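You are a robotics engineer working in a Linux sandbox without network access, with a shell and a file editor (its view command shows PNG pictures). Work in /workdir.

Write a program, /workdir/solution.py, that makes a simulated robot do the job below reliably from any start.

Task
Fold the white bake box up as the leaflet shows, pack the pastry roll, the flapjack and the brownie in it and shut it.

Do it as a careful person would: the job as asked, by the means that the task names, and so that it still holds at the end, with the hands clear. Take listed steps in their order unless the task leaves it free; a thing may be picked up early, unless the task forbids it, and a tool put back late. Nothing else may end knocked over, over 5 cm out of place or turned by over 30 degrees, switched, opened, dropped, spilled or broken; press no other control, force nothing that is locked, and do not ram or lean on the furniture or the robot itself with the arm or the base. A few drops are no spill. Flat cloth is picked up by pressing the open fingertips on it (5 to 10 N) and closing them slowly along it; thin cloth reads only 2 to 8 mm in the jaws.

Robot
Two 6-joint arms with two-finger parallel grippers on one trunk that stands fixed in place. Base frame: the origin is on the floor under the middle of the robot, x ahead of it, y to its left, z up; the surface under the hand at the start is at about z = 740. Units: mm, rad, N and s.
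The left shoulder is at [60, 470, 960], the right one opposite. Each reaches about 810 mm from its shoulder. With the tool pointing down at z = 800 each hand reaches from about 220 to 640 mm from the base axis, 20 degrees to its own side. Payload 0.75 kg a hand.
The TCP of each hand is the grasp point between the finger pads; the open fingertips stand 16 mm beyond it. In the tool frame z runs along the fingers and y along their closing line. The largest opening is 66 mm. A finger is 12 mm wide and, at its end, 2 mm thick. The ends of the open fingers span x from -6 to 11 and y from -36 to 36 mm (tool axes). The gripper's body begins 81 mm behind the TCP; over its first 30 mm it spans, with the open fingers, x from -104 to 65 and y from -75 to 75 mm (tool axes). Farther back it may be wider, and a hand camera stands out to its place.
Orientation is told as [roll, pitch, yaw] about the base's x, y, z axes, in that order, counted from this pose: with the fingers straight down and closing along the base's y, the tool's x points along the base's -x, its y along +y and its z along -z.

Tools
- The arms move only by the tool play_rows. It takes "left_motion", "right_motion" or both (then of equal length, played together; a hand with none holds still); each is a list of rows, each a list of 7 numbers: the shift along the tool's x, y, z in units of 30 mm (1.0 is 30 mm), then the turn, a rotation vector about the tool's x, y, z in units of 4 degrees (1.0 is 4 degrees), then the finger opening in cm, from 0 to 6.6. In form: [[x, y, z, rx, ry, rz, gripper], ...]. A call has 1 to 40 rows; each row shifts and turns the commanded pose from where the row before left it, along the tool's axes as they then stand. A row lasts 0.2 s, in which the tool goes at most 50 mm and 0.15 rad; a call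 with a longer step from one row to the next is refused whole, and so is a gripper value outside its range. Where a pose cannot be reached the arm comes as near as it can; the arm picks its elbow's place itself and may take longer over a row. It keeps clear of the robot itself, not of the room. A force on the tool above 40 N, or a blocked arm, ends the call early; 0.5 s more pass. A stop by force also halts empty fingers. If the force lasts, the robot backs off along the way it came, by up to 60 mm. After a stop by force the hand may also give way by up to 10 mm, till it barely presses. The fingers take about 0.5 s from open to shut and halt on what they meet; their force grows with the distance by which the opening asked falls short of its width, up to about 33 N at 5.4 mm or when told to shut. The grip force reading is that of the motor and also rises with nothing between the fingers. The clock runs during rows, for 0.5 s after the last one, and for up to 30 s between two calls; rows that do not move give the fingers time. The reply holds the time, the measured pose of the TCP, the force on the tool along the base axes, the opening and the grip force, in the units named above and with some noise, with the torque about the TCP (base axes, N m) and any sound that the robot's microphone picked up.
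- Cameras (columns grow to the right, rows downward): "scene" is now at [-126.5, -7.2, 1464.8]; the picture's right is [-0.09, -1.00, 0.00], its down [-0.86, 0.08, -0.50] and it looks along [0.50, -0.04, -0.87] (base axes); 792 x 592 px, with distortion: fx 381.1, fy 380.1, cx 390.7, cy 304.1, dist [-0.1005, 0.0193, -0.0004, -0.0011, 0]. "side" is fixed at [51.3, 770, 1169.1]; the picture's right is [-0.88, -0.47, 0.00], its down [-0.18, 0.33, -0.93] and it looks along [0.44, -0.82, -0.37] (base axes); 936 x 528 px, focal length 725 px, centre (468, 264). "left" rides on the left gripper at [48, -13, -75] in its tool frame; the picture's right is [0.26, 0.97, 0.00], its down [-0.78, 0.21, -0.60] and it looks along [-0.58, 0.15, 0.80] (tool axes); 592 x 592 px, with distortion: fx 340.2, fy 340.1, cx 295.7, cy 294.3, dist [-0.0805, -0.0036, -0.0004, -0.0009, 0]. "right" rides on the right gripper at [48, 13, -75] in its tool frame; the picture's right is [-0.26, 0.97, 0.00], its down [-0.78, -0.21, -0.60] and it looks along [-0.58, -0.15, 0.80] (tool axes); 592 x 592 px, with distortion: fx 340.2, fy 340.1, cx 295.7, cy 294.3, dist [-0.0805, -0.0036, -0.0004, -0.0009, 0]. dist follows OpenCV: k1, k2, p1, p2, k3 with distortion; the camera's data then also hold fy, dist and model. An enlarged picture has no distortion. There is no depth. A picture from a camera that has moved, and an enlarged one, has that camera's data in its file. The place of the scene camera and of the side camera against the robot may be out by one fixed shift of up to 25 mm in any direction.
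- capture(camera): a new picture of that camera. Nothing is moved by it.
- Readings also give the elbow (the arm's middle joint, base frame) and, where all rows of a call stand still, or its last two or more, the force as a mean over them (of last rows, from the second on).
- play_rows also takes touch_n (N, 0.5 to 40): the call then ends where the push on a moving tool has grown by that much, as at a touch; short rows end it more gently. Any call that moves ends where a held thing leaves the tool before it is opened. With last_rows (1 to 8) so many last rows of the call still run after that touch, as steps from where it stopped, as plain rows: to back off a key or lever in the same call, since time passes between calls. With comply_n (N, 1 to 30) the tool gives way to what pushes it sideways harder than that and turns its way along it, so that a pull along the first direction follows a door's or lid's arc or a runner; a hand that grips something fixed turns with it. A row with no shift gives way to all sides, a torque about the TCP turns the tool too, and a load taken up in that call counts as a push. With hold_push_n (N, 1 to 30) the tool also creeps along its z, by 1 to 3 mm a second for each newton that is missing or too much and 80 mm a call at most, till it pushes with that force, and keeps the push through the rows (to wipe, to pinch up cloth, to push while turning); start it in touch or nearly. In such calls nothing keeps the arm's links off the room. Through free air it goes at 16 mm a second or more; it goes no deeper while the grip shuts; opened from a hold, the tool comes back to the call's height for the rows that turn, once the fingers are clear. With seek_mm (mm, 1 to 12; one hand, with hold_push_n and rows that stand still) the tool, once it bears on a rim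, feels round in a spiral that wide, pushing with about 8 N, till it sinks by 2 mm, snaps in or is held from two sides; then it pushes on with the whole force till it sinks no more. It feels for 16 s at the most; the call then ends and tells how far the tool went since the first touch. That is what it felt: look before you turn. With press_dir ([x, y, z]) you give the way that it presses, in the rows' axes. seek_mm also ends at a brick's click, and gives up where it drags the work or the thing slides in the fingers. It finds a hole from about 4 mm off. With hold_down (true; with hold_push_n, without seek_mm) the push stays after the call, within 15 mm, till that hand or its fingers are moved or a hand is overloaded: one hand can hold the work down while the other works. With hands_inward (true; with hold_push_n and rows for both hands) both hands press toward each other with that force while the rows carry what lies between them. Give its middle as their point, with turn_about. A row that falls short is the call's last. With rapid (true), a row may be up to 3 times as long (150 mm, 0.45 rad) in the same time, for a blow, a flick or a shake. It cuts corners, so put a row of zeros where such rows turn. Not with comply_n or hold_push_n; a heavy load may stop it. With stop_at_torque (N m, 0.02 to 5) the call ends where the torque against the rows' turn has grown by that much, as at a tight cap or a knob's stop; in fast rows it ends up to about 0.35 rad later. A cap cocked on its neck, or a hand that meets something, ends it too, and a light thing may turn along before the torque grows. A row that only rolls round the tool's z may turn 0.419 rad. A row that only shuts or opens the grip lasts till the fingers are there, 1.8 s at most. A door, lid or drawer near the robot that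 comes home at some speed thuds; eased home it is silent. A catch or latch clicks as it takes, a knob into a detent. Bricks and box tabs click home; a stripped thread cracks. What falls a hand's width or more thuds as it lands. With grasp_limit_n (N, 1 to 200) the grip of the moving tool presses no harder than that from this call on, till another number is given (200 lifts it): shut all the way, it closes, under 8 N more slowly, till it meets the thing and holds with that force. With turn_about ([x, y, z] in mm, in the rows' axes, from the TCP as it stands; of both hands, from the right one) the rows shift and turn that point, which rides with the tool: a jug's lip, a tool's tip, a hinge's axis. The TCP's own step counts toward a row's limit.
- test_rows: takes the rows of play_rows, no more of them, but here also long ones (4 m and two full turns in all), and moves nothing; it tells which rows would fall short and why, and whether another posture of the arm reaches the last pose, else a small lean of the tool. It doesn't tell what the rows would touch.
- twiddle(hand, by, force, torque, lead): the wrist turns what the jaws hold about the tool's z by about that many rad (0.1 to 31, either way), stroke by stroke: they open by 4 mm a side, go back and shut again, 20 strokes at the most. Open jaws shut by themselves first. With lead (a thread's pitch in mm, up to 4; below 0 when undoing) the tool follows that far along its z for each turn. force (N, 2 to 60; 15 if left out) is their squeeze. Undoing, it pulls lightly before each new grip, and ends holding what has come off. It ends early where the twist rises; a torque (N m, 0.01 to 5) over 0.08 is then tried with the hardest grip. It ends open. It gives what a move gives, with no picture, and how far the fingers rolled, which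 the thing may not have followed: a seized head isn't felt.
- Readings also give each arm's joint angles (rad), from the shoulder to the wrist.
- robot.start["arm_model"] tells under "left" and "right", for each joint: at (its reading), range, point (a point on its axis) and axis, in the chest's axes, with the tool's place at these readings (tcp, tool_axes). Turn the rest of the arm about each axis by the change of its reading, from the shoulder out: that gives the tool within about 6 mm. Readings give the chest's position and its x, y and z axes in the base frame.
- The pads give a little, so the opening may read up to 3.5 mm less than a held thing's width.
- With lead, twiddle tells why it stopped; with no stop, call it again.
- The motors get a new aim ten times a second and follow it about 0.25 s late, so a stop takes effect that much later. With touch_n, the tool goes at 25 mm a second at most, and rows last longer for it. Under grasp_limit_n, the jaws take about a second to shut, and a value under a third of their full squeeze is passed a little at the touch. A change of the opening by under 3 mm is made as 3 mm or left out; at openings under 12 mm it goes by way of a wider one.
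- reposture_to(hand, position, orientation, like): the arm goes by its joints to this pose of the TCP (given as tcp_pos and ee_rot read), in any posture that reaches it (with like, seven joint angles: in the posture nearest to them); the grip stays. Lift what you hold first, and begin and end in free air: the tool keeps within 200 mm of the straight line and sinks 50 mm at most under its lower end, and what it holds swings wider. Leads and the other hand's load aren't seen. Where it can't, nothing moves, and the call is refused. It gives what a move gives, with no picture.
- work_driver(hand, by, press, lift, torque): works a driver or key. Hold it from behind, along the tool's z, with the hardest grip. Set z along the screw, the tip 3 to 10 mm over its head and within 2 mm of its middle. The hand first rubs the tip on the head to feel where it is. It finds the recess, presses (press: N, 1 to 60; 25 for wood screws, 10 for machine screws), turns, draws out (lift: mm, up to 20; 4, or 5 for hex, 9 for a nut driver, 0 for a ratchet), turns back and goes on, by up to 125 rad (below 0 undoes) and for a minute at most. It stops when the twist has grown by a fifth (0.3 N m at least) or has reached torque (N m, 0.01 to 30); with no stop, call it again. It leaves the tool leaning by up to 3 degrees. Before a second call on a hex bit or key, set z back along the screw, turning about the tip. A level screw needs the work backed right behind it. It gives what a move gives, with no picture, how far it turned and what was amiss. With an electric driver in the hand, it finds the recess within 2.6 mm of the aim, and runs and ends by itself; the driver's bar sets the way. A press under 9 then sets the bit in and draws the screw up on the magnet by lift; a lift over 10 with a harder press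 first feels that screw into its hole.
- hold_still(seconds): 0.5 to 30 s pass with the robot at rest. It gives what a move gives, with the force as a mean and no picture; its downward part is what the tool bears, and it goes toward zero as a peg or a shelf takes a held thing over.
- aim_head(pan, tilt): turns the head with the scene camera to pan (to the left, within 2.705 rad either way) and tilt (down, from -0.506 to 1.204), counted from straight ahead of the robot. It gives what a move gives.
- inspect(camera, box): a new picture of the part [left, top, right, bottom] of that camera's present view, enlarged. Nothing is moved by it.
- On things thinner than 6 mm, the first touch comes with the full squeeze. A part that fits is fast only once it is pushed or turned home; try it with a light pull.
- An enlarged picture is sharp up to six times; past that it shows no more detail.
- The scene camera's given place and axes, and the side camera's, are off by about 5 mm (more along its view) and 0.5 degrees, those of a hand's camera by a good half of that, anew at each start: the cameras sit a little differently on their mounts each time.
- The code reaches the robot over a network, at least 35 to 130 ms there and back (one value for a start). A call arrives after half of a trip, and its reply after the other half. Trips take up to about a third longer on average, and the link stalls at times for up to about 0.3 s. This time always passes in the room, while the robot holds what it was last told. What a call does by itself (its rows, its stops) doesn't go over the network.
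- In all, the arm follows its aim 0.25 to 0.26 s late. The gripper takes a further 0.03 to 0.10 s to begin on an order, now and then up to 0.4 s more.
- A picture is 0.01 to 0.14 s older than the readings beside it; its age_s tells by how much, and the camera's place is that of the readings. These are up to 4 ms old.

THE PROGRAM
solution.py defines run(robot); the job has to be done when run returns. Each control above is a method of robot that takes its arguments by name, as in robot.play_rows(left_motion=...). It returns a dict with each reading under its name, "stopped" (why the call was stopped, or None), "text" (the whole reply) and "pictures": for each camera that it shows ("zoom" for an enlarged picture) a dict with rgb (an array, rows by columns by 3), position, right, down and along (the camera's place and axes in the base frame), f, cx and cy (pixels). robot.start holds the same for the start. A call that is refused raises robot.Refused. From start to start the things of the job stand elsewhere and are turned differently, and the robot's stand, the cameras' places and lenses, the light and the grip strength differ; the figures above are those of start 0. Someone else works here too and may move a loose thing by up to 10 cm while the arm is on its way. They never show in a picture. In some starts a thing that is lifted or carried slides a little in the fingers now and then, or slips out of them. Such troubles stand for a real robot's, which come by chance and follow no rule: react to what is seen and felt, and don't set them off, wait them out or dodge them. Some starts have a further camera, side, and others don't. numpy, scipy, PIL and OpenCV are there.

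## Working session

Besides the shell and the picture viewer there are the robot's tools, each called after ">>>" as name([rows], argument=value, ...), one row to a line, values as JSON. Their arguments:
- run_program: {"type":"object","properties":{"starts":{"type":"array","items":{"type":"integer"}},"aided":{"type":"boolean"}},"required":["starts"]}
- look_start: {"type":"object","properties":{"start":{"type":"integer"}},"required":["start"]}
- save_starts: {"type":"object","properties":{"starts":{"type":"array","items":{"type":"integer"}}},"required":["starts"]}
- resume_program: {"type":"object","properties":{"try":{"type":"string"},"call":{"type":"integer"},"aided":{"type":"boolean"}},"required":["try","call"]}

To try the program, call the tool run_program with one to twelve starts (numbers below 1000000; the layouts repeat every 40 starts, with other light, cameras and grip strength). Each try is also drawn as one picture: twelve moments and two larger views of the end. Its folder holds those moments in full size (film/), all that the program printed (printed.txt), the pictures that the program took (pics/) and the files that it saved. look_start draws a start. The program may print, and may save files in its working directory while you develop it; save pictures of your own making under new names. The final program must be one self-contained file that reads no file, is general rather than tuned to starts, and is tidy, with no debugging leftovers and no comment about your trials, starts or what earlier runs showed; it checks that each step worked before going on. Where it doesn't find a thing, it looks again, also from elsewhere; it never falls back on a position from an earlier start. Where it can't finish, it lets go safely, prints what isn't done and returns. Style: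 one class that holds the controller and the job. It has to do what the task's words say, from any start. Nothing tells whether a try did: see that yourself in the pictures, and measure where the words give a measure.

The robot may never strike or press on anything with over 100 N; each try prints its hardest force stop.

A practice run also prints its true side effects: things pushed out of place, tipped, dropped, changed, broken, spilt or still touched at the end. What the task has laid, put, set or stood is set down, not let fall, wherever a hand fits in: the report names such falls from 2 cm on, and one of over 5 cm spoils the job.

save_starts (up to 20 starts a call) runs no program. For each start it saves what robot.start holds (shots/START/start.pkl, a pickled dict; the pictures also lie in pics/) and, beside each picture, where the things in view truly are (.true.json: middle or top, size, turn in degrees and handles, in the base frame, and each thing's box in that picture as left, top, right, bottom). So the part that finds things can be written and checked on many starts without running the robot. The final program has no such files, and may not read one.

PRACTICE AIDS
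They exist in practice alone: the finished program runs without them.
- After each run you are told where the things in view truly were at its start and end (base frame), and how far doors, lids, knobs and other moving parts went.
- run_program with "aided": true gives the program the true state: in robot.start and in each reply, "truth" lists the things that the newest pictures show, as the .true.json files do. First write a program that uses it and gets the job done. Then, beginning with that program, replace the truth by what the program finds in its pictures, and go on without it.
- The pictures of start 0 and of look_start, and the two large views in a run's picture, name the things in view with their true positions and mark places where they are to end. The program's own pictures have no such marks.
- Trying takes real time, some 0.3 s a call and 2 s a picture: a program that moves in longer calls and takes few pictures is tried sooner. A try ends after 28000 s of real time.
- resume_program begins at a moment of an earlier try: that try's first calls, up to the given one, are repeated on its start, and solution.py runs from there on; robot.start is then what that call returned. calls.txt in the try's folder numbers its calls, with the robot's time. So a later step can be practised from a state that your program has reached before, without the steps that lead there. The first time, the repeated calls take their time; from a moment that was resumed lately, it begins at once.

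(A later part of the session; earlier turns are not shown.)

```bash
cd /workdir && wc -l src/*.py dev/*.py && cat src/p1.py
```

```text
   562 src/p1.py
   451 src/p2.py
   561 src/p3.py
    15 dev/an1.py
     9 dev/an10.py
    18 dev/an11.py
    19 dev/an12.py
     9 dev/an13.py
    17 dev/an2.py
    40 dev/an3.py
    28 dev/an4.py
    10 dev/an5.py
    48 dev/an6.py
    16 dev/an7.py
    27 dev/an8.py
    19 dev/an9.py
   440 dev/core.py
  1574 dev/final.py
    81 dev/fold.py
   297 dev/job.py
    45 dev/kin.py
    72 dev/lab.py
    28 dev/lay.py
    11 dev/m2.py
   231 dev/model.py
    15 dev/mont.py
     1 dev/probe.py
    11 dev/t1.py
    24 dev/t2.py
    25 dev/t3.py
    21 dev/t4.py
    57 dev/views.py
    61 dev/vis0.py
   116 dev/wrap.py
  4959 total
"""Folds the bake box as the leaflet shows, packs the three bakes in it and shuts it.

Lengths are in mm, forces in N and the angles of hinges and hands in degrees. The box's own frame has its origin
on the table under the middle of the base, +y towards the front wall and +x towards the left side wall. Card springs
back to about 0.58 of the angle it was held at, so each crease is bent well past the angle it is to keep.
"""
import itertools
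import re

import cv2
import numpy as np
from scipy.optimize import least_squares, minimize
from scipy.spatial.transform import Rotation

LEFT, RIGHT = HANDS = ('left', 'right')
SIDE = {LEFT: -1, RIGHT: 1}
SHOULDER = {LEFT: np.array([60., 470, 960]), RIGHT: np.array([60., -470, 960])}
REST = {LEFT: np.array([320., 500, 950]), RIGHT: np.array([300., -560, 950])}
UPPER, CRANK, FORE, HAND = np.hypot(300, 60), np.arctan2(60, 300), 300., 200.
Q_MIN = np.array([-3.05, -1.81, 0.04, -3.05, -1.83, -3.05])
Q_MAX = np.array([3.05, 1.22, 3.10, 3.05, 2.19, 3.05])
STIFFNESS = np.array([200., 130, 160, 60, 100, 40])
DOWN = np.diag([-1., 1, -1])
FLANGE = np.array([[0, 0, 1.], [0, 1, 0], [-1, 0, 0]])
TIP = np.array([3.8, 0, 16.3])
HAND_CORNERS = np.array([(x, y, -97) for x, y in ((-108, 0), (61, 0), (0, 75), (0, -75))] + [(0, 0, 0), (0, 0, -216)])
EX, EY, EZ = np.eye(3)
ZERO = np.zeros(3)
TABLE, CARD, KEPT_SHARE = 740., 3., 0.58

# Places (x, y, yaw) of the box at which the arms reach what they need, clear of the tray and the leaflet.
FOR_WALLS = (390, -235, 0)
FOR_LOCKING = (378, -122, 0)
FOR_NEAR_WING = (388, -150, 0)
FOR_FAR_WING = (382, -135, -8)
FOR_FLAP = (372, -135, -8)
FOR_PACKING = (360, -135, 20)

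# Views for the hands' calibration: fingertips from the middle of the blank, then spin, lean and way of the lean.
VIEWS = {
    RIGHT: [(-60, 20, 190, 0, 0, 0), (-70, 20, 130, 0, 30, -110), (-30, 0, 140, 90, 25, -150),
            (-40, 90, 120, 45, 35, 160), (-20, 60, 150, -60, 30, -150), (-60, 80, 100, 20, 20, -60)],
    LEFT: [(20, 310, 160, -130, 45, 50), (50, 210, 150, -130, 35, 100), (-110, 330, 190, -150, 45, 140),
           (-60, 270, 90, 40, 45, 100), (10, 200, 90, 30, 40, 80), (-110, 140, 130, 20, 45, 150)],
}

# Name: length, width, height, squareness, colour (log red/green and red/blue against the card's), lane in the box.
BAKES = {
    'pastry roll': (100, 40, 28, 4, (0.24, 0.75), -40),
    'flapjack': (85, 38, 22, 14, (0.28, 0.93), 40),
    'brownie': (52, 48, 24, 14, (0.37, 0.61), 0),
}
WOOD = np.array([0.18, 0.47])


def mirrored(half):
    return half + [(-x, y) for x, y in half[::-1]]


def blank_panels():
    """Name: parent, a point of the hinge, the way from the hinge to the free end, outline; all lying flat."""
    panels = {
        'base': (None, (0, 0), (0, 1), mirrored([(91.5, 74), (91.5, -74)])),
        'front': ('base', (0, 74), (0, 1), mirrored([(92.4, 125.2), (92.4, 74)])),
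        'top': ('front', (0, 125.2), (0, 1), mirrored([(88.6, 131.9), (88.6, 125.2)])),
        'inner': ('top', (0, 131.9), (0, 1), mirrored([(85.5, 180), (88.4, 131.9)])),
        'back': ('base', (0, -74), (0, -1), mirrored([(91.4, -74), (91.4, -125)])),
        'lid': ('back', (0, -125), (0, -1), mirrored([(87, -125), (87, -263.2)])),
        'flap': ('lid', (0, -263.2), (0, -1), mirrored([(82, -263.2), (70.5, -305.5)])),
    }
    for s, side in ((1, 'left'), (-1, 'right')):
        for name, parent, at, way, shape in (
                ('side', 'base', (91.5, 0), (1, 0), [(91.5, 72), (142, 72), (142, -72), (91.5, -72)]),
                ('front ear', side + ' side', (118, 70.7), (0, 1),
                 [(94.6, 70.7), (94.6, 129.5), (130.5, 129.5), (140, 110.5), (140, 70.7)]),
                ('back ear', side + ' side', (118, -70.7), (0, -1),
                 [(140, -70.7), (140, -110.5), (130.5, -129.5), (94.6, -129.5), (94.6, -70.7)]),
                ('wing', 'lid', (86.8, -210), (1, 0),
                 [(86.8, -132), (97, -134), (110, -146), (122, -163), (129.5, -179), (129.5, -239.5), (86.8, -255)])):
            panels[f'{side} {name}'] = (parent, (s * at[0], at[1]), (s * way[0], way[1]),
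                                        [(s * x, y) for x, y in shape][::s])
    return panels


PANELS = blank_panels()
HINGES = list(PANELS)[1:]
SIDES = ('right side', 'left side')
INDEX = {name: i for i, name in enumerate(PANELS)}


# ---------------------------------------------------------------- geometry and kinematics

def sin(degrees):
    return np.sin(np.radians(degrees))


def cos(degrees):
    return np.cos(np.radians(degrees))


def bearing(v):
    return np.degrees(np.arctan2(v[1], v[0]))


def wrap(degrees, period=360):
    return (degrees + period / 2) % period - period / 2


def rx(degrees):
    c, s = cos(degrees), sin(degrees)
    return np.array([[1, 0, 0], [0, c, -s], [0, s, c]])


def ry(degrees):
    c, s = cos(degrees), sin(degrees)
    return np.array([[c, 0, s], [0, 1, 0], [-s, 0, c]])


def rz(degrees):
    c, s = cos(degrees), sin(degrees)
    return np.array([[c, -s, 0], [s, c, 0], [0, 0, 1]])


def rotvec(m):
    return Rotation.from_matrix(m).as_rotvec()


def rotmat(v):
    return Rotation.from_rotvec(v).as_matrix()


def unit(v):
    v = np.asarray(v, float)
    return v / (np.linalg.norm(v, axis=-1, keepdims=True) + 1e-12)


def tilted(spin, lean=0, way=0):
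    """Tool axes: fingers down and turned by spin, then the wrist leant over towards the bearing 'way'."""
    return rz(way) @ ry(lean) @ rz(spin - way) @ DOWN


def chain(hand, q):
    """The TCP, the tool's axes, and a point and the axis of each joint."""
    s, base, a = SIDE[hand], SHOULDER[hand], np.degrees(q)
    heading = rz(s * a[0])
    elbow = base + heading @ ry(a[1] + np.degrees(CRANK))[:, 2] * UPPER
    fore = heading @ ry(a[1] + a[2] - 90)
    wrist = elbow + fore[:, 0] * FORE
    rolled = fore @ rx(s * a[3])
    bent = rolled @ ry(a[4])
    tool = bent @ rx(s * a[5]) @ FLANGE
    points = np.array([base, base, elbow, wrist, wrist, wrist])
    axes = np.array([s * EZ, heading[:, 1], heading[:, 1], s * fore[:, 0], rolled[:, 1], s * bent[:, 0]])
    return wrist + tool[:, 2] * HAND, tool, points, axes


def fk(hand, q):
    return chain(hand, q)[:2]


def ik(hand, p, tool, near=None):
    s = SIDE[hand]
    w = p - tool[:, 2] * HAND - SHOULDER[hand]
    heading, r, d = np.arctan2(w[1], w[0]), np.hypot(w[0], w[1]), np.linalg.norm(w)
    if not 60 < d < UPPER + FORE - 0.3:
        return None
    a = np.arctan2(r, w[2]) - np.arccos((UPPER ** 2 + d * d - FORE ** 2) / (2 * UPPER * d))
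    f = np.arctan2(UPPER * np.cos(a) - w[2], r - UPPER * np.sin(a))
    m = (rz(np.degrees(heading)) @ ry(np.degrees(f))).T @ tool @ FLANGE.T
    q = np.array([s * heading, a - CRANK, f - a + CRANK + np.pi / 2, s * np.arctan2(m[1, 0], -m[2, 0]),
                  np.arccos(np.clip(m[0, 0], -1, 1)), s * np.arctan2(m[0, 1], m[0, 2])])
    flipped = q * [1, 1, 1, 1, -1, 1] + [0, 0, 0, np.pi, 0, np.pi]
    if near is None:
        return q if abs(q[3]) < 2.4 else wrap(flipped, 2 * np.pi)
    return min((near + wrap(x - near, 2 * np.pi) for x in (q, flipped)), key=lambda x: np.abs(x - near).sum())


def gravity(hand, q):
    _, tool, points, axes = chain(hand, q)
    base, elbow, wrist = points[0], points[2], points[3]
    torque = np.zeros(6)
    for mass, centre, last in ((0.8, base + 0.6 * (elbow - base), 2), (0.9, elbow + 0.6 * (wrist - elbow), 3),
                               (0.65, wrist + tool @ [-10, 0, 85], 6)):
        arm = (centre - points[:last]) / 1000
        torque[:last] += 9.81 * mass * (axes[:last, 1] * arm[:, 0] - axes[:last, 0] * arm[:, 1])
    return torque


def frames(state):
    """For a state (x, y, yaw, hinge angles): rotation and shift of each panel's middle plane from the flat blank."""
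    spins, shifts = [rz(state[2])], [np.array([state[0], state[1], TABLE + CARD / 2])]
    for name, angle in zip(HINGES, state[3:]):
        parent, at, way, _ = PANELS[name]
        at, k = np.array([*at, 0.]), INDEX[parent]
        fold = rx(angle * way[1]) if way[1] else ry(-angle * way[0])
        spins.append(spins[k] @ fold)
        shifts.append(shifts[k] + spins[k] @ (at - fold @ at))
    return np.array(spins), np.array(shifts)


def panel_corners(state):
    return [np.c_[shape, np.zeros(len(shape))] @ spin.T + shift
            for spin, shift, (*_, shape) in zip(*frames(state), PANELS.values())]


def first_hit(spins, shifts, eye, points, skip=-1):
    """For rays from the eye through the points: how far along (1 at the point) they first meet a panel."""
    nearest = np.full(len(points), np.inf)
    for k, (*_, shape) in enumerate(PANELS.values()):
        start, rays = (eye - shifts[k]) @ spins[k], (points - eye) @ spins[k]
        t = -start[2] / (rays[:, 2] + 1e-9)
        hit, inside = start[:2] + t[:, None] * rays[:, :2], (t > 0) & (skip != k)
        for a, b in zip(np.array(shape, float), np.roll(shape, -1, 0)):
            inside &= (hit - a) @ unit([a[1] - b[1], b[0] - a[0]]) < 1
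        nearest[inside] = np.minimum(nearest, t)[inside]
    return nearest


def edge_table(step=5):
    """Points along the panels' edges: place, tangent, panel, whether cut rather than creased, whether of a slot."""
    rows = []
    loops = [(name, shape) for name, (*_, shape) in PANELS.items()]
    loops += [('base', [(x - 18, 65.5), (x + 18, 65.5), (x + 18, 70.2), (x - 18, 70.2)]) for x in (-50, 50)]
    for number, (name, shape) in enumerate(loops):
        slot = number >= len(PANELS)
        creases = [] if slot else [p for n, p in PANELS.items() if name in (n, p[0]) and p[0]]
        for a, b in zip(np.array(shape, float), np.roll(shape, -1, 0)):
            length = np.linalg.norm(b - a)
            for u in np.linspace(3, length - 3, int(length / step)) / length if length > 10 else ():
                p = a + u * (b - a)
                cut = all(abs((p - at) @ np.array(way)) > 1.5 for _, at, way, _ in creases)
                if name == 'inner' and p[1] > 179 and 30 < abs(p[0]) < 70:
                    p = p + [0, 3] if 36 < abs(p[0]) < 64 else None
                if p is not None:
                    rows.append([*p, 0, *((b - a) / length), 0, INDEX[name], cut, slot])
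    rows = np.array(rows)
    return rows[:, :3], rows[:, 3:6], rows[:, 6].astype(int), rows[:, 7] > 0, rows[:, 8] > 0


EDGE_AT, EDGE_ALONG, EDGE_PANEL, EDGE_CUT, EDGE_SLOT = edge_table()
FLAT = np.zeros(3 + len(HINGES))
ON_OUTLINE = np.isinf(first_hit(*frames(FLAT), 1e5 * EZ, EDGE_AT + 8 * np.cross(EZ, EDGE_ALONG) + TABLE * EZ))


# ---------------------------------------------------------------- vision

def project(pic, points, eye, axes):
    d = (points - eye) @ axes
    z = np.maximum(d[..., 2], 1.)
    x, y = d[..., 0] / z, d[..., 1] / z
    if 'dist' in pic:
        k1, k2, p1, p2, k3 = pic['dist']
        r = np.minimum(x * x + y * y, 2.5)
        s = 1 + k1 * r + k2 * r * r + k3 * r ** 3
        x, y = x * s + 2 * p1 * x * y + p2 * (r + 2 * x * x), y * s + p1 * (r + 2 * y * y) + 2 * p2 * x * y
    return np.stack([pic['cx'] + pic['f'] * x, pic['cy'] + pic.get('fy', pic['f']) * y], -1)


def in_view(pic, cam, points):
    uv, sight = project(pic, points, *cam), unit(points - cam[0])
    return (uv > 5).all(-1) & (uv < np.array(pic['rgb'].shape[1::-1]) - 6).all(-1) & (sight @ cam[1][:, 2] > 0.55)


def told_pose(pic):
    return np.array(pic['position'], float), np.stack([pic['right'], pic['down'], pic['along']], 1).astype(float)


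def mount(hand, error=np.zeros(6)):
    """Place and axes of a hand's camera in the tool's frame."""
    s = SIDE[hand]
    axes = np.array([[-0.2568 * s, -0.7752, -0.5772], [0.9665, -0.206 * s, -0.1534 * s], [0, -0.5973, 0.802]])
    return np.array([47.85, 12.3 * s, -74.6]) + error[:3], rotmat(error[3:]) @ rotmat(rotvec(axes))


def prepare(pic):
    """Adds to a picture how white each pixel is, and where no dark body (an arm, a finger) hides the view."""
    rgb = pic['smooth'] = cv2.GaussianBlur(pic['rgb'].astype(np.float32), (0, 0), 0.7)
    level = np.percentile(rgb[..., 2], 98)
    dark = cv2.morphologyEx((rgb[..., 0] < 0.36 * level).astype(np.uint8), cv2.MORPH_OPEN, np.ones((9, 9)))
    pic['white'] = (rgb[..., 2] - 0.6 * rgb[..., 0]) / level
    pic['clear'] = 1 - cv2.dilate(dark, np.ones((9, 9))).astype(np.float32)
    return pic


def sample(image, uv):
    grid = uv.astype(np.float32).reshape(-1, *uv.shape[-2:])
    found = cv2.remap(image, grid[..., 0], grid[..., 1], cv2.INTER_LINEAR, borderMode=cv2.BORDER_REPLICATE)
    return found.reshape(uv.shape[:-1] + image.shape[2:])


def tints(rgb):
    return np.log((rgb[..., :1] + 3) / (rgb[..., 1:] + 3))


def image_normals(pic, cam, points, tangents, outward):
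    uv = project(pic, points, *cam)
    normal = unit((project(pic, points + 0.1 * tangents, *cam) - uv)[:, ::-1] * [1, -1])
    normal *= np.where(((project(pic, points + 0.1 * outward, *cam) - uv) * normal).sum(1) < 0, -1, 1)[:, None]
    return uv, normal


def peak(score, steps):
    rows = np.arange(len(score))
    k = np.clip(score.argmax(1), 1, score.shape[1] - 2)
    a, b, c = score[rows, k - 1], score[rows, k], score[rows, k + 1]
    shift = np.clip(0.5 * (a - c) / np.minimum(a - 2 * b + c, -1e-6), -0.5, 0.5)
    return steps[k] + shift * (steps[1] - steps[0]), b


def placed(points, box):
    return np.asarray(points, float) @ rz(box[2]).T + [box[0], box[1], TABLE]


def match_outline(pic, cam, state):
    """Edge points of the panels lying flat that agree with one camera pose near the given one, or None."""
    flat = ON_OUTLINE & (frames(state)[0][EDGE_PANEL, 2, 2] > cos(3))
    points, along = EDGE_AT[flat] + CARD * EZ, EDGE_ALONG[flat] @ rz(state[2]).T
    places = placed(points, state)
    for reach in (40, 25, 12, 6, 3):
        uv, normal = image_normals(pic, cam, places, along, np.cross(EZ, along))
        steps = np.arange(-reach - 6, reach + 6.01, 0.5)
        rgb = sample(pic['smooth'], uv[:, None] + normal[:, None] * steps[:, None])
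        blue, tint = rgb[..., 2], (rgb[..., 0] - rgb[..., 2]) / (rgb[..., 0] + rgb[..., 2] + 10)
        shift, strength = peak((blue[:, 10:-14] - blue[:, 14:-10]) * (tint[:, 24:] - tint[:, 6:-18] > 0.1),
                               steps[12:-12])
        found, good = uv + normal * shift[:, None], (strength > 8) & in_view(pic, cam, places)
        if good.sum() < 25:
            return None
        centre = places[good].mean(0)

        def moved(x):
            spin = rotmat(x[3:] / 200)
            return centre + spin @ (cam[0] - centre) + x[:3], spin @ cam[1]

        fit = least_squares(lambda x: np.r_[((project(pic, places, *moved(x)) - found) * normal).sum(1) * good,
                                            x * 0.01 * reach], np.zeros(6), loss='cauchy', f_scale=reach / 6)
        cam = moved(fit.x)
    agree = good & (np.abs(fit.fun[:-6]) < 0.8)
    if agree.sum() < max(40, 0.7 * good.sum()):
        return None
    card, wood = (np.median(tints(sample(pic['smooth'], (found + normal * d)[agree])), 0) for d in (-7, 14))
    return dict(pic=pic, points=points[agree], found=found[agree], normal=normal[agree], tints=(card, wood))


def match_fingers(hand, pics):
    """Edge points of the open fingers in the pictures of their hand's camera."""
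    rows = []
    for s in (1, -1):
        y = s * pics[0]['opening'] / 2
        for a, b, outward, count in (([-1.07, y, 16.36], [8.61, y, 16.36], EZ, 6),
                                     ([-1.07, y, 16.36], [-15.07, y + s * 3.76, -23.64], -EX, 12),
                                     ([8.61, y + s * 2.66, 16.36], [13.81, y + s * 12.88, -8.64], [0, s, 0.4], 10)):
            along = unit(np.subtract(b, a))
            rows += [(p, along, outward) for p in np.linspace(a + 1.5 * along, b - 1.5 * along, count)]
    points, tangents, outward = np.array(rows, float).transpose(1, 0, 2)
    grey = np.max([p['smooth'].mean(2) for p in pics], 0)
    grey = np.minimum(grey, 2 * np.percentile(grey, 10) + 60)
    pic, (eye, axes), error = pics[0], mount(hand), np.zeros(3)
    for reach in (30, 18, 8, 4, 3):
        uv, normal = image_normals(pic, (eye + error, axes), points, tangents, outward)
        steps = np.arange(-reach - 1, reach + 1.01, 0.25)
        line = sample(grey, uv[:, None] + normal[:, None] * steps[:, None])
        shift, strength = peak(line[:, 8:] - line[:, :-8], steps[4:-4])
        found, good = uv + normal * shift[:, None], strength > 12
        fit = least_squares(lambda x: np.r_[((project(pic, points, eye + x, axes) - found) * normal).sum(1) * good,
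                                            x * 0.03 * reach], error, loss='cauchy', f_scale=reach / 6)
        error = fit.x
    good &= np.abs(fit.fun[:-3]) < 1.2
    return dict(pic=pic, points=points[good], found=found[good], normal=normal[good])


def edge_points(spins, shifts, which, face):
    k = EDGE_PANEL[which]
    return np.einsum('nij,nj->ni', spins[k], EDGE_AT[which] + face[:, None] * EZ * CARD / 2) + shifts[k]


def visible_edges(pic, cam, spins, shifts):
    """Edge points at which a white face is seen to end: numbers, faces, pixels and outward picture normals."""
    every, k = np.arange(len(EDGE_AT)), EDGE_PANEL
    normal = spins[k, :, 2]
    face = np.sign(((cam[0] - shifts[k]) * normal).sum(1))
    points = edge_points(spins, shifts, every, face)
    along = np.einsum('nij,nj->ni', spins[k], EDGE_ALONG)
    outward = np.cross(normal, along)
    uv, across = image_normals(pic, cam, points, along, outward)
    rim = ((project(pic, points - face[:, None] * normal * CARD, *cam) - uv) * across).sum(1)
    breadth = ((uv - project(pic, points - 8 * outward, *cam)) * across).sum(1)
    beyond = first_hit(spins, shifts, cam[0], points + 3.5 * outward - face[:, None] * normal * CARD / 2, k)
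    good = ((EDGE_CUT & (rim > 1.2)) | np.isinf(beyond) | EDGE_SLOT) & (breadth > 2) & in_view(pic, cam, points)
    good &= first_hit(spins, shifts, cam[0], points, k) > 1 - 1 / np.linalg.norm(points - cam[0], axis=1)
    return every[good], face[good], uv[good], across[good]


def edge_profile(pic, uv, across, reach):
    """How much like the end of a white face the picture looks at each half pixel along the normals."""
    if not len(uv):
        return np.zeros((0, int(4 * reach) + 1))
    line = uv[:, None] + across[:, None] * np.arange(-reach - 1.5, reach + 1.51, 0.5)[:, None]
    white = sample(pic['white'], line)
    return (white[:, :-6] - white[:, 6:]) * sample(pic['clear'], line)[:, 3:-3] / 0.3


def edge_marks(view, state, panels=PANELS):
    """For each edge point of these panels that should show in a view, how clearly it does (0 to 1)."""
    which, _, uv, across = visible_edges(*view, *frames(state))
    keep = np.isin(EDGE_PANEL[which], [INDEX[name] for name in panels])
    if keep.any():
        keep &= sample(view[0]['clear'], uv) > 0.5
    return np.clip(edge_profile(view[0], uv[keep], across[keep], 2.5).max(1) / 0.5, 0, 1)


def fit_box(views, state, spread):
    """Fits a state of the box, known to within the spread, to views (picture, camera pose)."""
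    free = np.flatnonzero(spread > 0)
    slack = [[1.5, 1.5, 1, 0.004, 0.004, 0.004 * (len(views) > 1)]] + [[0, 0, 1, 0.006, 0.006, 0]] * (len(views) - 1)
    scale = np.r_[spread[free], np.ravel(slack)]
    y, cover = np.zeros(len(scale)), np.eye(len(scale))

    def unpack(y):
        now, cams = state.copy(), []
        now[free] += (y * scale)[:len(free)]
        for (_, (eye, axes)), nudge in zip(views, (y * scale)[len(free):].reshape(-1, 6)):
            spot, spin = eye + axes[:, 2] * (TABLE - eye[2]) / min(axes[2, 2], -0.5), rotmat(nudge[3:])
            cams.append((spot + spin @ (eye - spot) + nudge[:3], spin @ axes))
        return now, frames(now), cams

    def offsets(y, seen):
        _, panels, cams = unpack(y)
        return np.concatenate([((project(pic, edge_points(*panels, which, face), *cam) - uv) * across).sum(1)
                               for (pic, _), cam, (which, face, uv, across) in zip(views, cams, seen)])

    for _ in range(7):
        _, panels, cams = unpack(y)
        seen = [visible_edges(pic, cam, *panels) for (pic, _), cam in zip(views, cams)]
        if sum(len(s[0]) for s in seen) < 10:
            break
        slope = np.stack([offsets(y + 1e-3 * e, seen) for e in np.eye(len(y))], 1) / 1e-3
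        doubt = np.sqrt(np.einsum('ni,ij,nj->n', slope, cover, slope) + 1.5)
        reach = int(min(2.5 * doubt.max(), 70)) + 2
        steps = np.arange(-reach, reach + 0.01, 0.5)
        score = np.vstack([edge_profile(pic, uv, across, reach) for (pic, _), (*_, uv, across) in zip(views, seen)])
        crest = (score >= np.roll(score, 1, 1)) & (score >= np.roll(score, -1, 1))
        best = (np.clip(score, 0, 0.6) * crest * np.exp(-0.25 * (steps / doubt[:, None]) ** 2)).argmax(1)
        found, strength = peak(np.where(np.abs(np.arange(len(steps)) - best[:, None]) < 2, score, -1), steps)
        trust = np.clip(strength / 0.3 - 0.5, 0, 1) * (np.abs(found) < 2.5 * doubt + 1)
        move = np.zeros(len(y))
        for width in (1, 0.5, 0.25, 0.25):
            noise = np.hypot(width * doubt, 0.8)
            weight = trust / (1 + ((found - slope @ move) / noise) ** 2) ** 2 / (noise ** 2 * 6)
            known = slope.T @ (slope * weight[:, None]) + np.eye(len(y))
            move = np.linalg.solve(known, slope.T @ (weight * found) - y)
        y, cover = y + move, np.linalg.inv(known) + cover * 0.3
    now, _, cams = unpack(y)
    return now, [(pic, cam) for (pic, _), cam in zip(views, cams)]


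def table_grid(cell, z):
    xs, ys = np.arange(100, 850, cell), np.arange(-800, 600, cell)
    return np.stack([*np.meshgrid(xs, ys, indexing='ij'), np.full((len(xs), len(ys)), z)], -1)


def stamp(polygons, cell, half):
    """A picture, on the table's grid, of polygons given about its middle."""
    image = np.zeros((2 * half + 1, 2 * half + 1), np.uint8)
    for polygon in polygons:
        cv2.fillPoly(image, [np.round((polygon[:, 1::-1] / cell + half) * 8).astype(np.int32)], 1, shift=3)
    return image


def search_box(view, state, yaws, cell=4.):
    """Coarse search for the box's outline against the table: likely places (x, y, yaw), best first."""
    pic, (eye, _) = view
    grid, half, found = table_grid(cell, TABLE), int(360 / cell), []
    uv = project(pic, grid, *view[1])
    known, tint = in_view(*view, grid) & (sample(pic['clear'], uv) > 0.5), tints(sample(pic['smooth'], uv))[..., 1]
    near = known & (np.abs(grid[..., 0] - 420) < 200) & (np.abs(grid[..., 1] + 200) < 450)
    if near.sum() < 500:
        return []
    card, wood = np.percentile(tint[near], [8, 70])
    evidence = np.clip((card + wood - 2 * tint) / (wood - card + 1e-6) * 2, -1, 1) * known
    evidence = np.pad(evidence.astype(np.float32), half)
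    for yaw in yaws:
        rays = [corners - eye for corners in panel_corners(np.r_[state[:2], yaw, state[3:]])]
        shape = stamp([(eye + r * (TABLE - eye[2]) / r[:, 2:])[:, :2] - state[:2] for r in rays], cell, half)
        ring = np.ones((9, 9))
        pattern = 2.3 * shape - cv2.dilate(shape, ring) - cv2.erode(shape, ring)
        match = cv2.matchTemplate(evidence, pattern.astype(np.float32), cv2.TM_CCORR)
        best = np.unravel_index(match.argmax(), match.shape)
        found.append((match[best], (*grid[best][:2], yaw)))
    return [place for _, place in sorted(found, reverse=True)]


def bake_shape(name):
    *size, power = BAKES[name][:4]
    ways = np.array([(cos(b) * cos(a), cos(b) * sin(a), sin(b))
                     for a in range(0, 360, 15) for b in (-60, -35, -15, 0, 15, 35, 60)])
    return (ways / (np.abs(ways) ** power).sum(1, keepdims=True) ** (1 / power) + EZ) * size / 2 + 3.5 * EZ


def likeness(pic, name, uv):
    """From 1 where a picture has this bake's colour to -1 where it has another; 0 where an arm is in the way."""
    tint = sample(pic['tints'], uv)
    own, wood = (np.linalg.norm((tint - colour) * [3, 1], axis=-1) for colour in (BAKES[name][4], WOOD))
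    return np.clip((np.minimum(wood, 0.36) - own) / 0.1, -1, 1) * sample(pic['unhidden'], uv)


def fit_bake(view, name, start, spread):
    """Fits a bake's outline to the patch of its colour: its place (x, y, yaw), a mark of up to 3 and its tint."""
    (pic, cam), shape = view, bake_shape(name)
    scale = pic['f'] / np.linalg.norm(placed(15 * EZ, start) - cam[0])

    def outline(place):
        hull = cv2.convexHull(project(pic, placed(shape, place), *cam).astype(np.float32))[:, 0]
        hull = np.vstack([hull, hull[:1]])
        run = np.r_[0, np.cumsum(np.linalg.norm(np.diff(hull, axis=0), axis=1))]
        rim = np.stack([np.interp(np.linspace(0, run[-1], 72, endpoint=False), run, c) for c in hull.T], 1)
        outward = unit(np.roll(rim, -1, 0) - np.roll(rim, 1, 0))[:, ::-1] * [scale, -scale]
        inside = [rim.mean(0) + share * (rim - rim.mean(0)) for share in (0.25, 0.55)]
        return np.array(inside + [rim + d * outward for d in (-4, -1.5, 1.5, 4)])

    def mark(place):
        lines = outline(place)
        seen = (lines > 0).all(-1) & (lines < pic['rgb'].shape[1::-1]).all(-1)
        return (likeness(pic, name, lines) * seen).mean(1) @ [0.5, 0.5, 0.5, 0.5, -0.5, -0.5]

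    spread = np.array([spread, spread, 1.5 * spread])
    fit = minimize(lambda x: 0.02 * x @ x - mark(start + x * spread), np.zeros(3), method='Nelder-Mead',
                   options=dict(initial_simplex=np.vstack([ZERO, np.eye(3)]) - 0.25, xatol=0.03, fatol=0.003))
    place = start + fit.x * spread
    return place, mark(place), np.median(sample(pic['tints'], outline(place)[:2]).reshape(-1, 2), 0)


def search_bakes(view, cell=3.):
    """The places (x, y, yaw) of the bakes that show in a view, by name."""
    pic, cam = view
    grid, half, options = table_grid(cell, TABLE + 17), int(75 / cell), []
    for name, (length, width, _, _, colour, _) in BAKES.items():
        alike = np.pad(likeness(pic, name, project(pic, grid, *cam)) * in_view(*view, grid), half).astype(np.float32)
        corners = np.array([(1, 1, 0), (1, -1, 0), (-1, -1, 0), (-1, 1, 0)]) * [length + 4, width + 4, 0] / 2
        yaws, matches = np.arange(0, 180, 10), []
        for yaw in yaws:
            shape = stamp([corners @ rz(yaw).T], cell, half)
            pattern = 1.6 * shape - 0.6 * cv2.dilate(shape, np.ones((7, 7)))
            matches.append(cv2.matchTemplate(alike, pattern.astype(np.float32), cv2.TM_CCORR))
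        best, fits = np.max(matches, 0), [(None, 0.)]
        for _ in range(4):
            at = np.unravel_index(best.argmax(), best.shape)
            best[np.linalg.norm(grid - grid[at], axis=-1) < 35] = -np.inf
            place, mark, tint = fit_bake(view, name, np.r_[grid[at][:2], yaws[np.argmax([m[at] for m in matches])]], 8)
            if mark > 1.3:
                fits.append((place, mark - min(np.linalg.norm((tint - colour) * [6, 2]), 1.5) - 0.7))
        options.append(fits)

    def merit(choice):
        spots = [place[:2] for place, _ in choice if place is not None]
        apart = all(np.linalg.norm(a - b) > 30 for a, b in itertools.combinations(spots, 2))
        return sum(mark for _, mark in choice) if apart else -1

    choice = max(itertools.product(*options), key=merit)
    return {name: place for name, (place, _) in zip(BAKES, choice) if place is not None}
```

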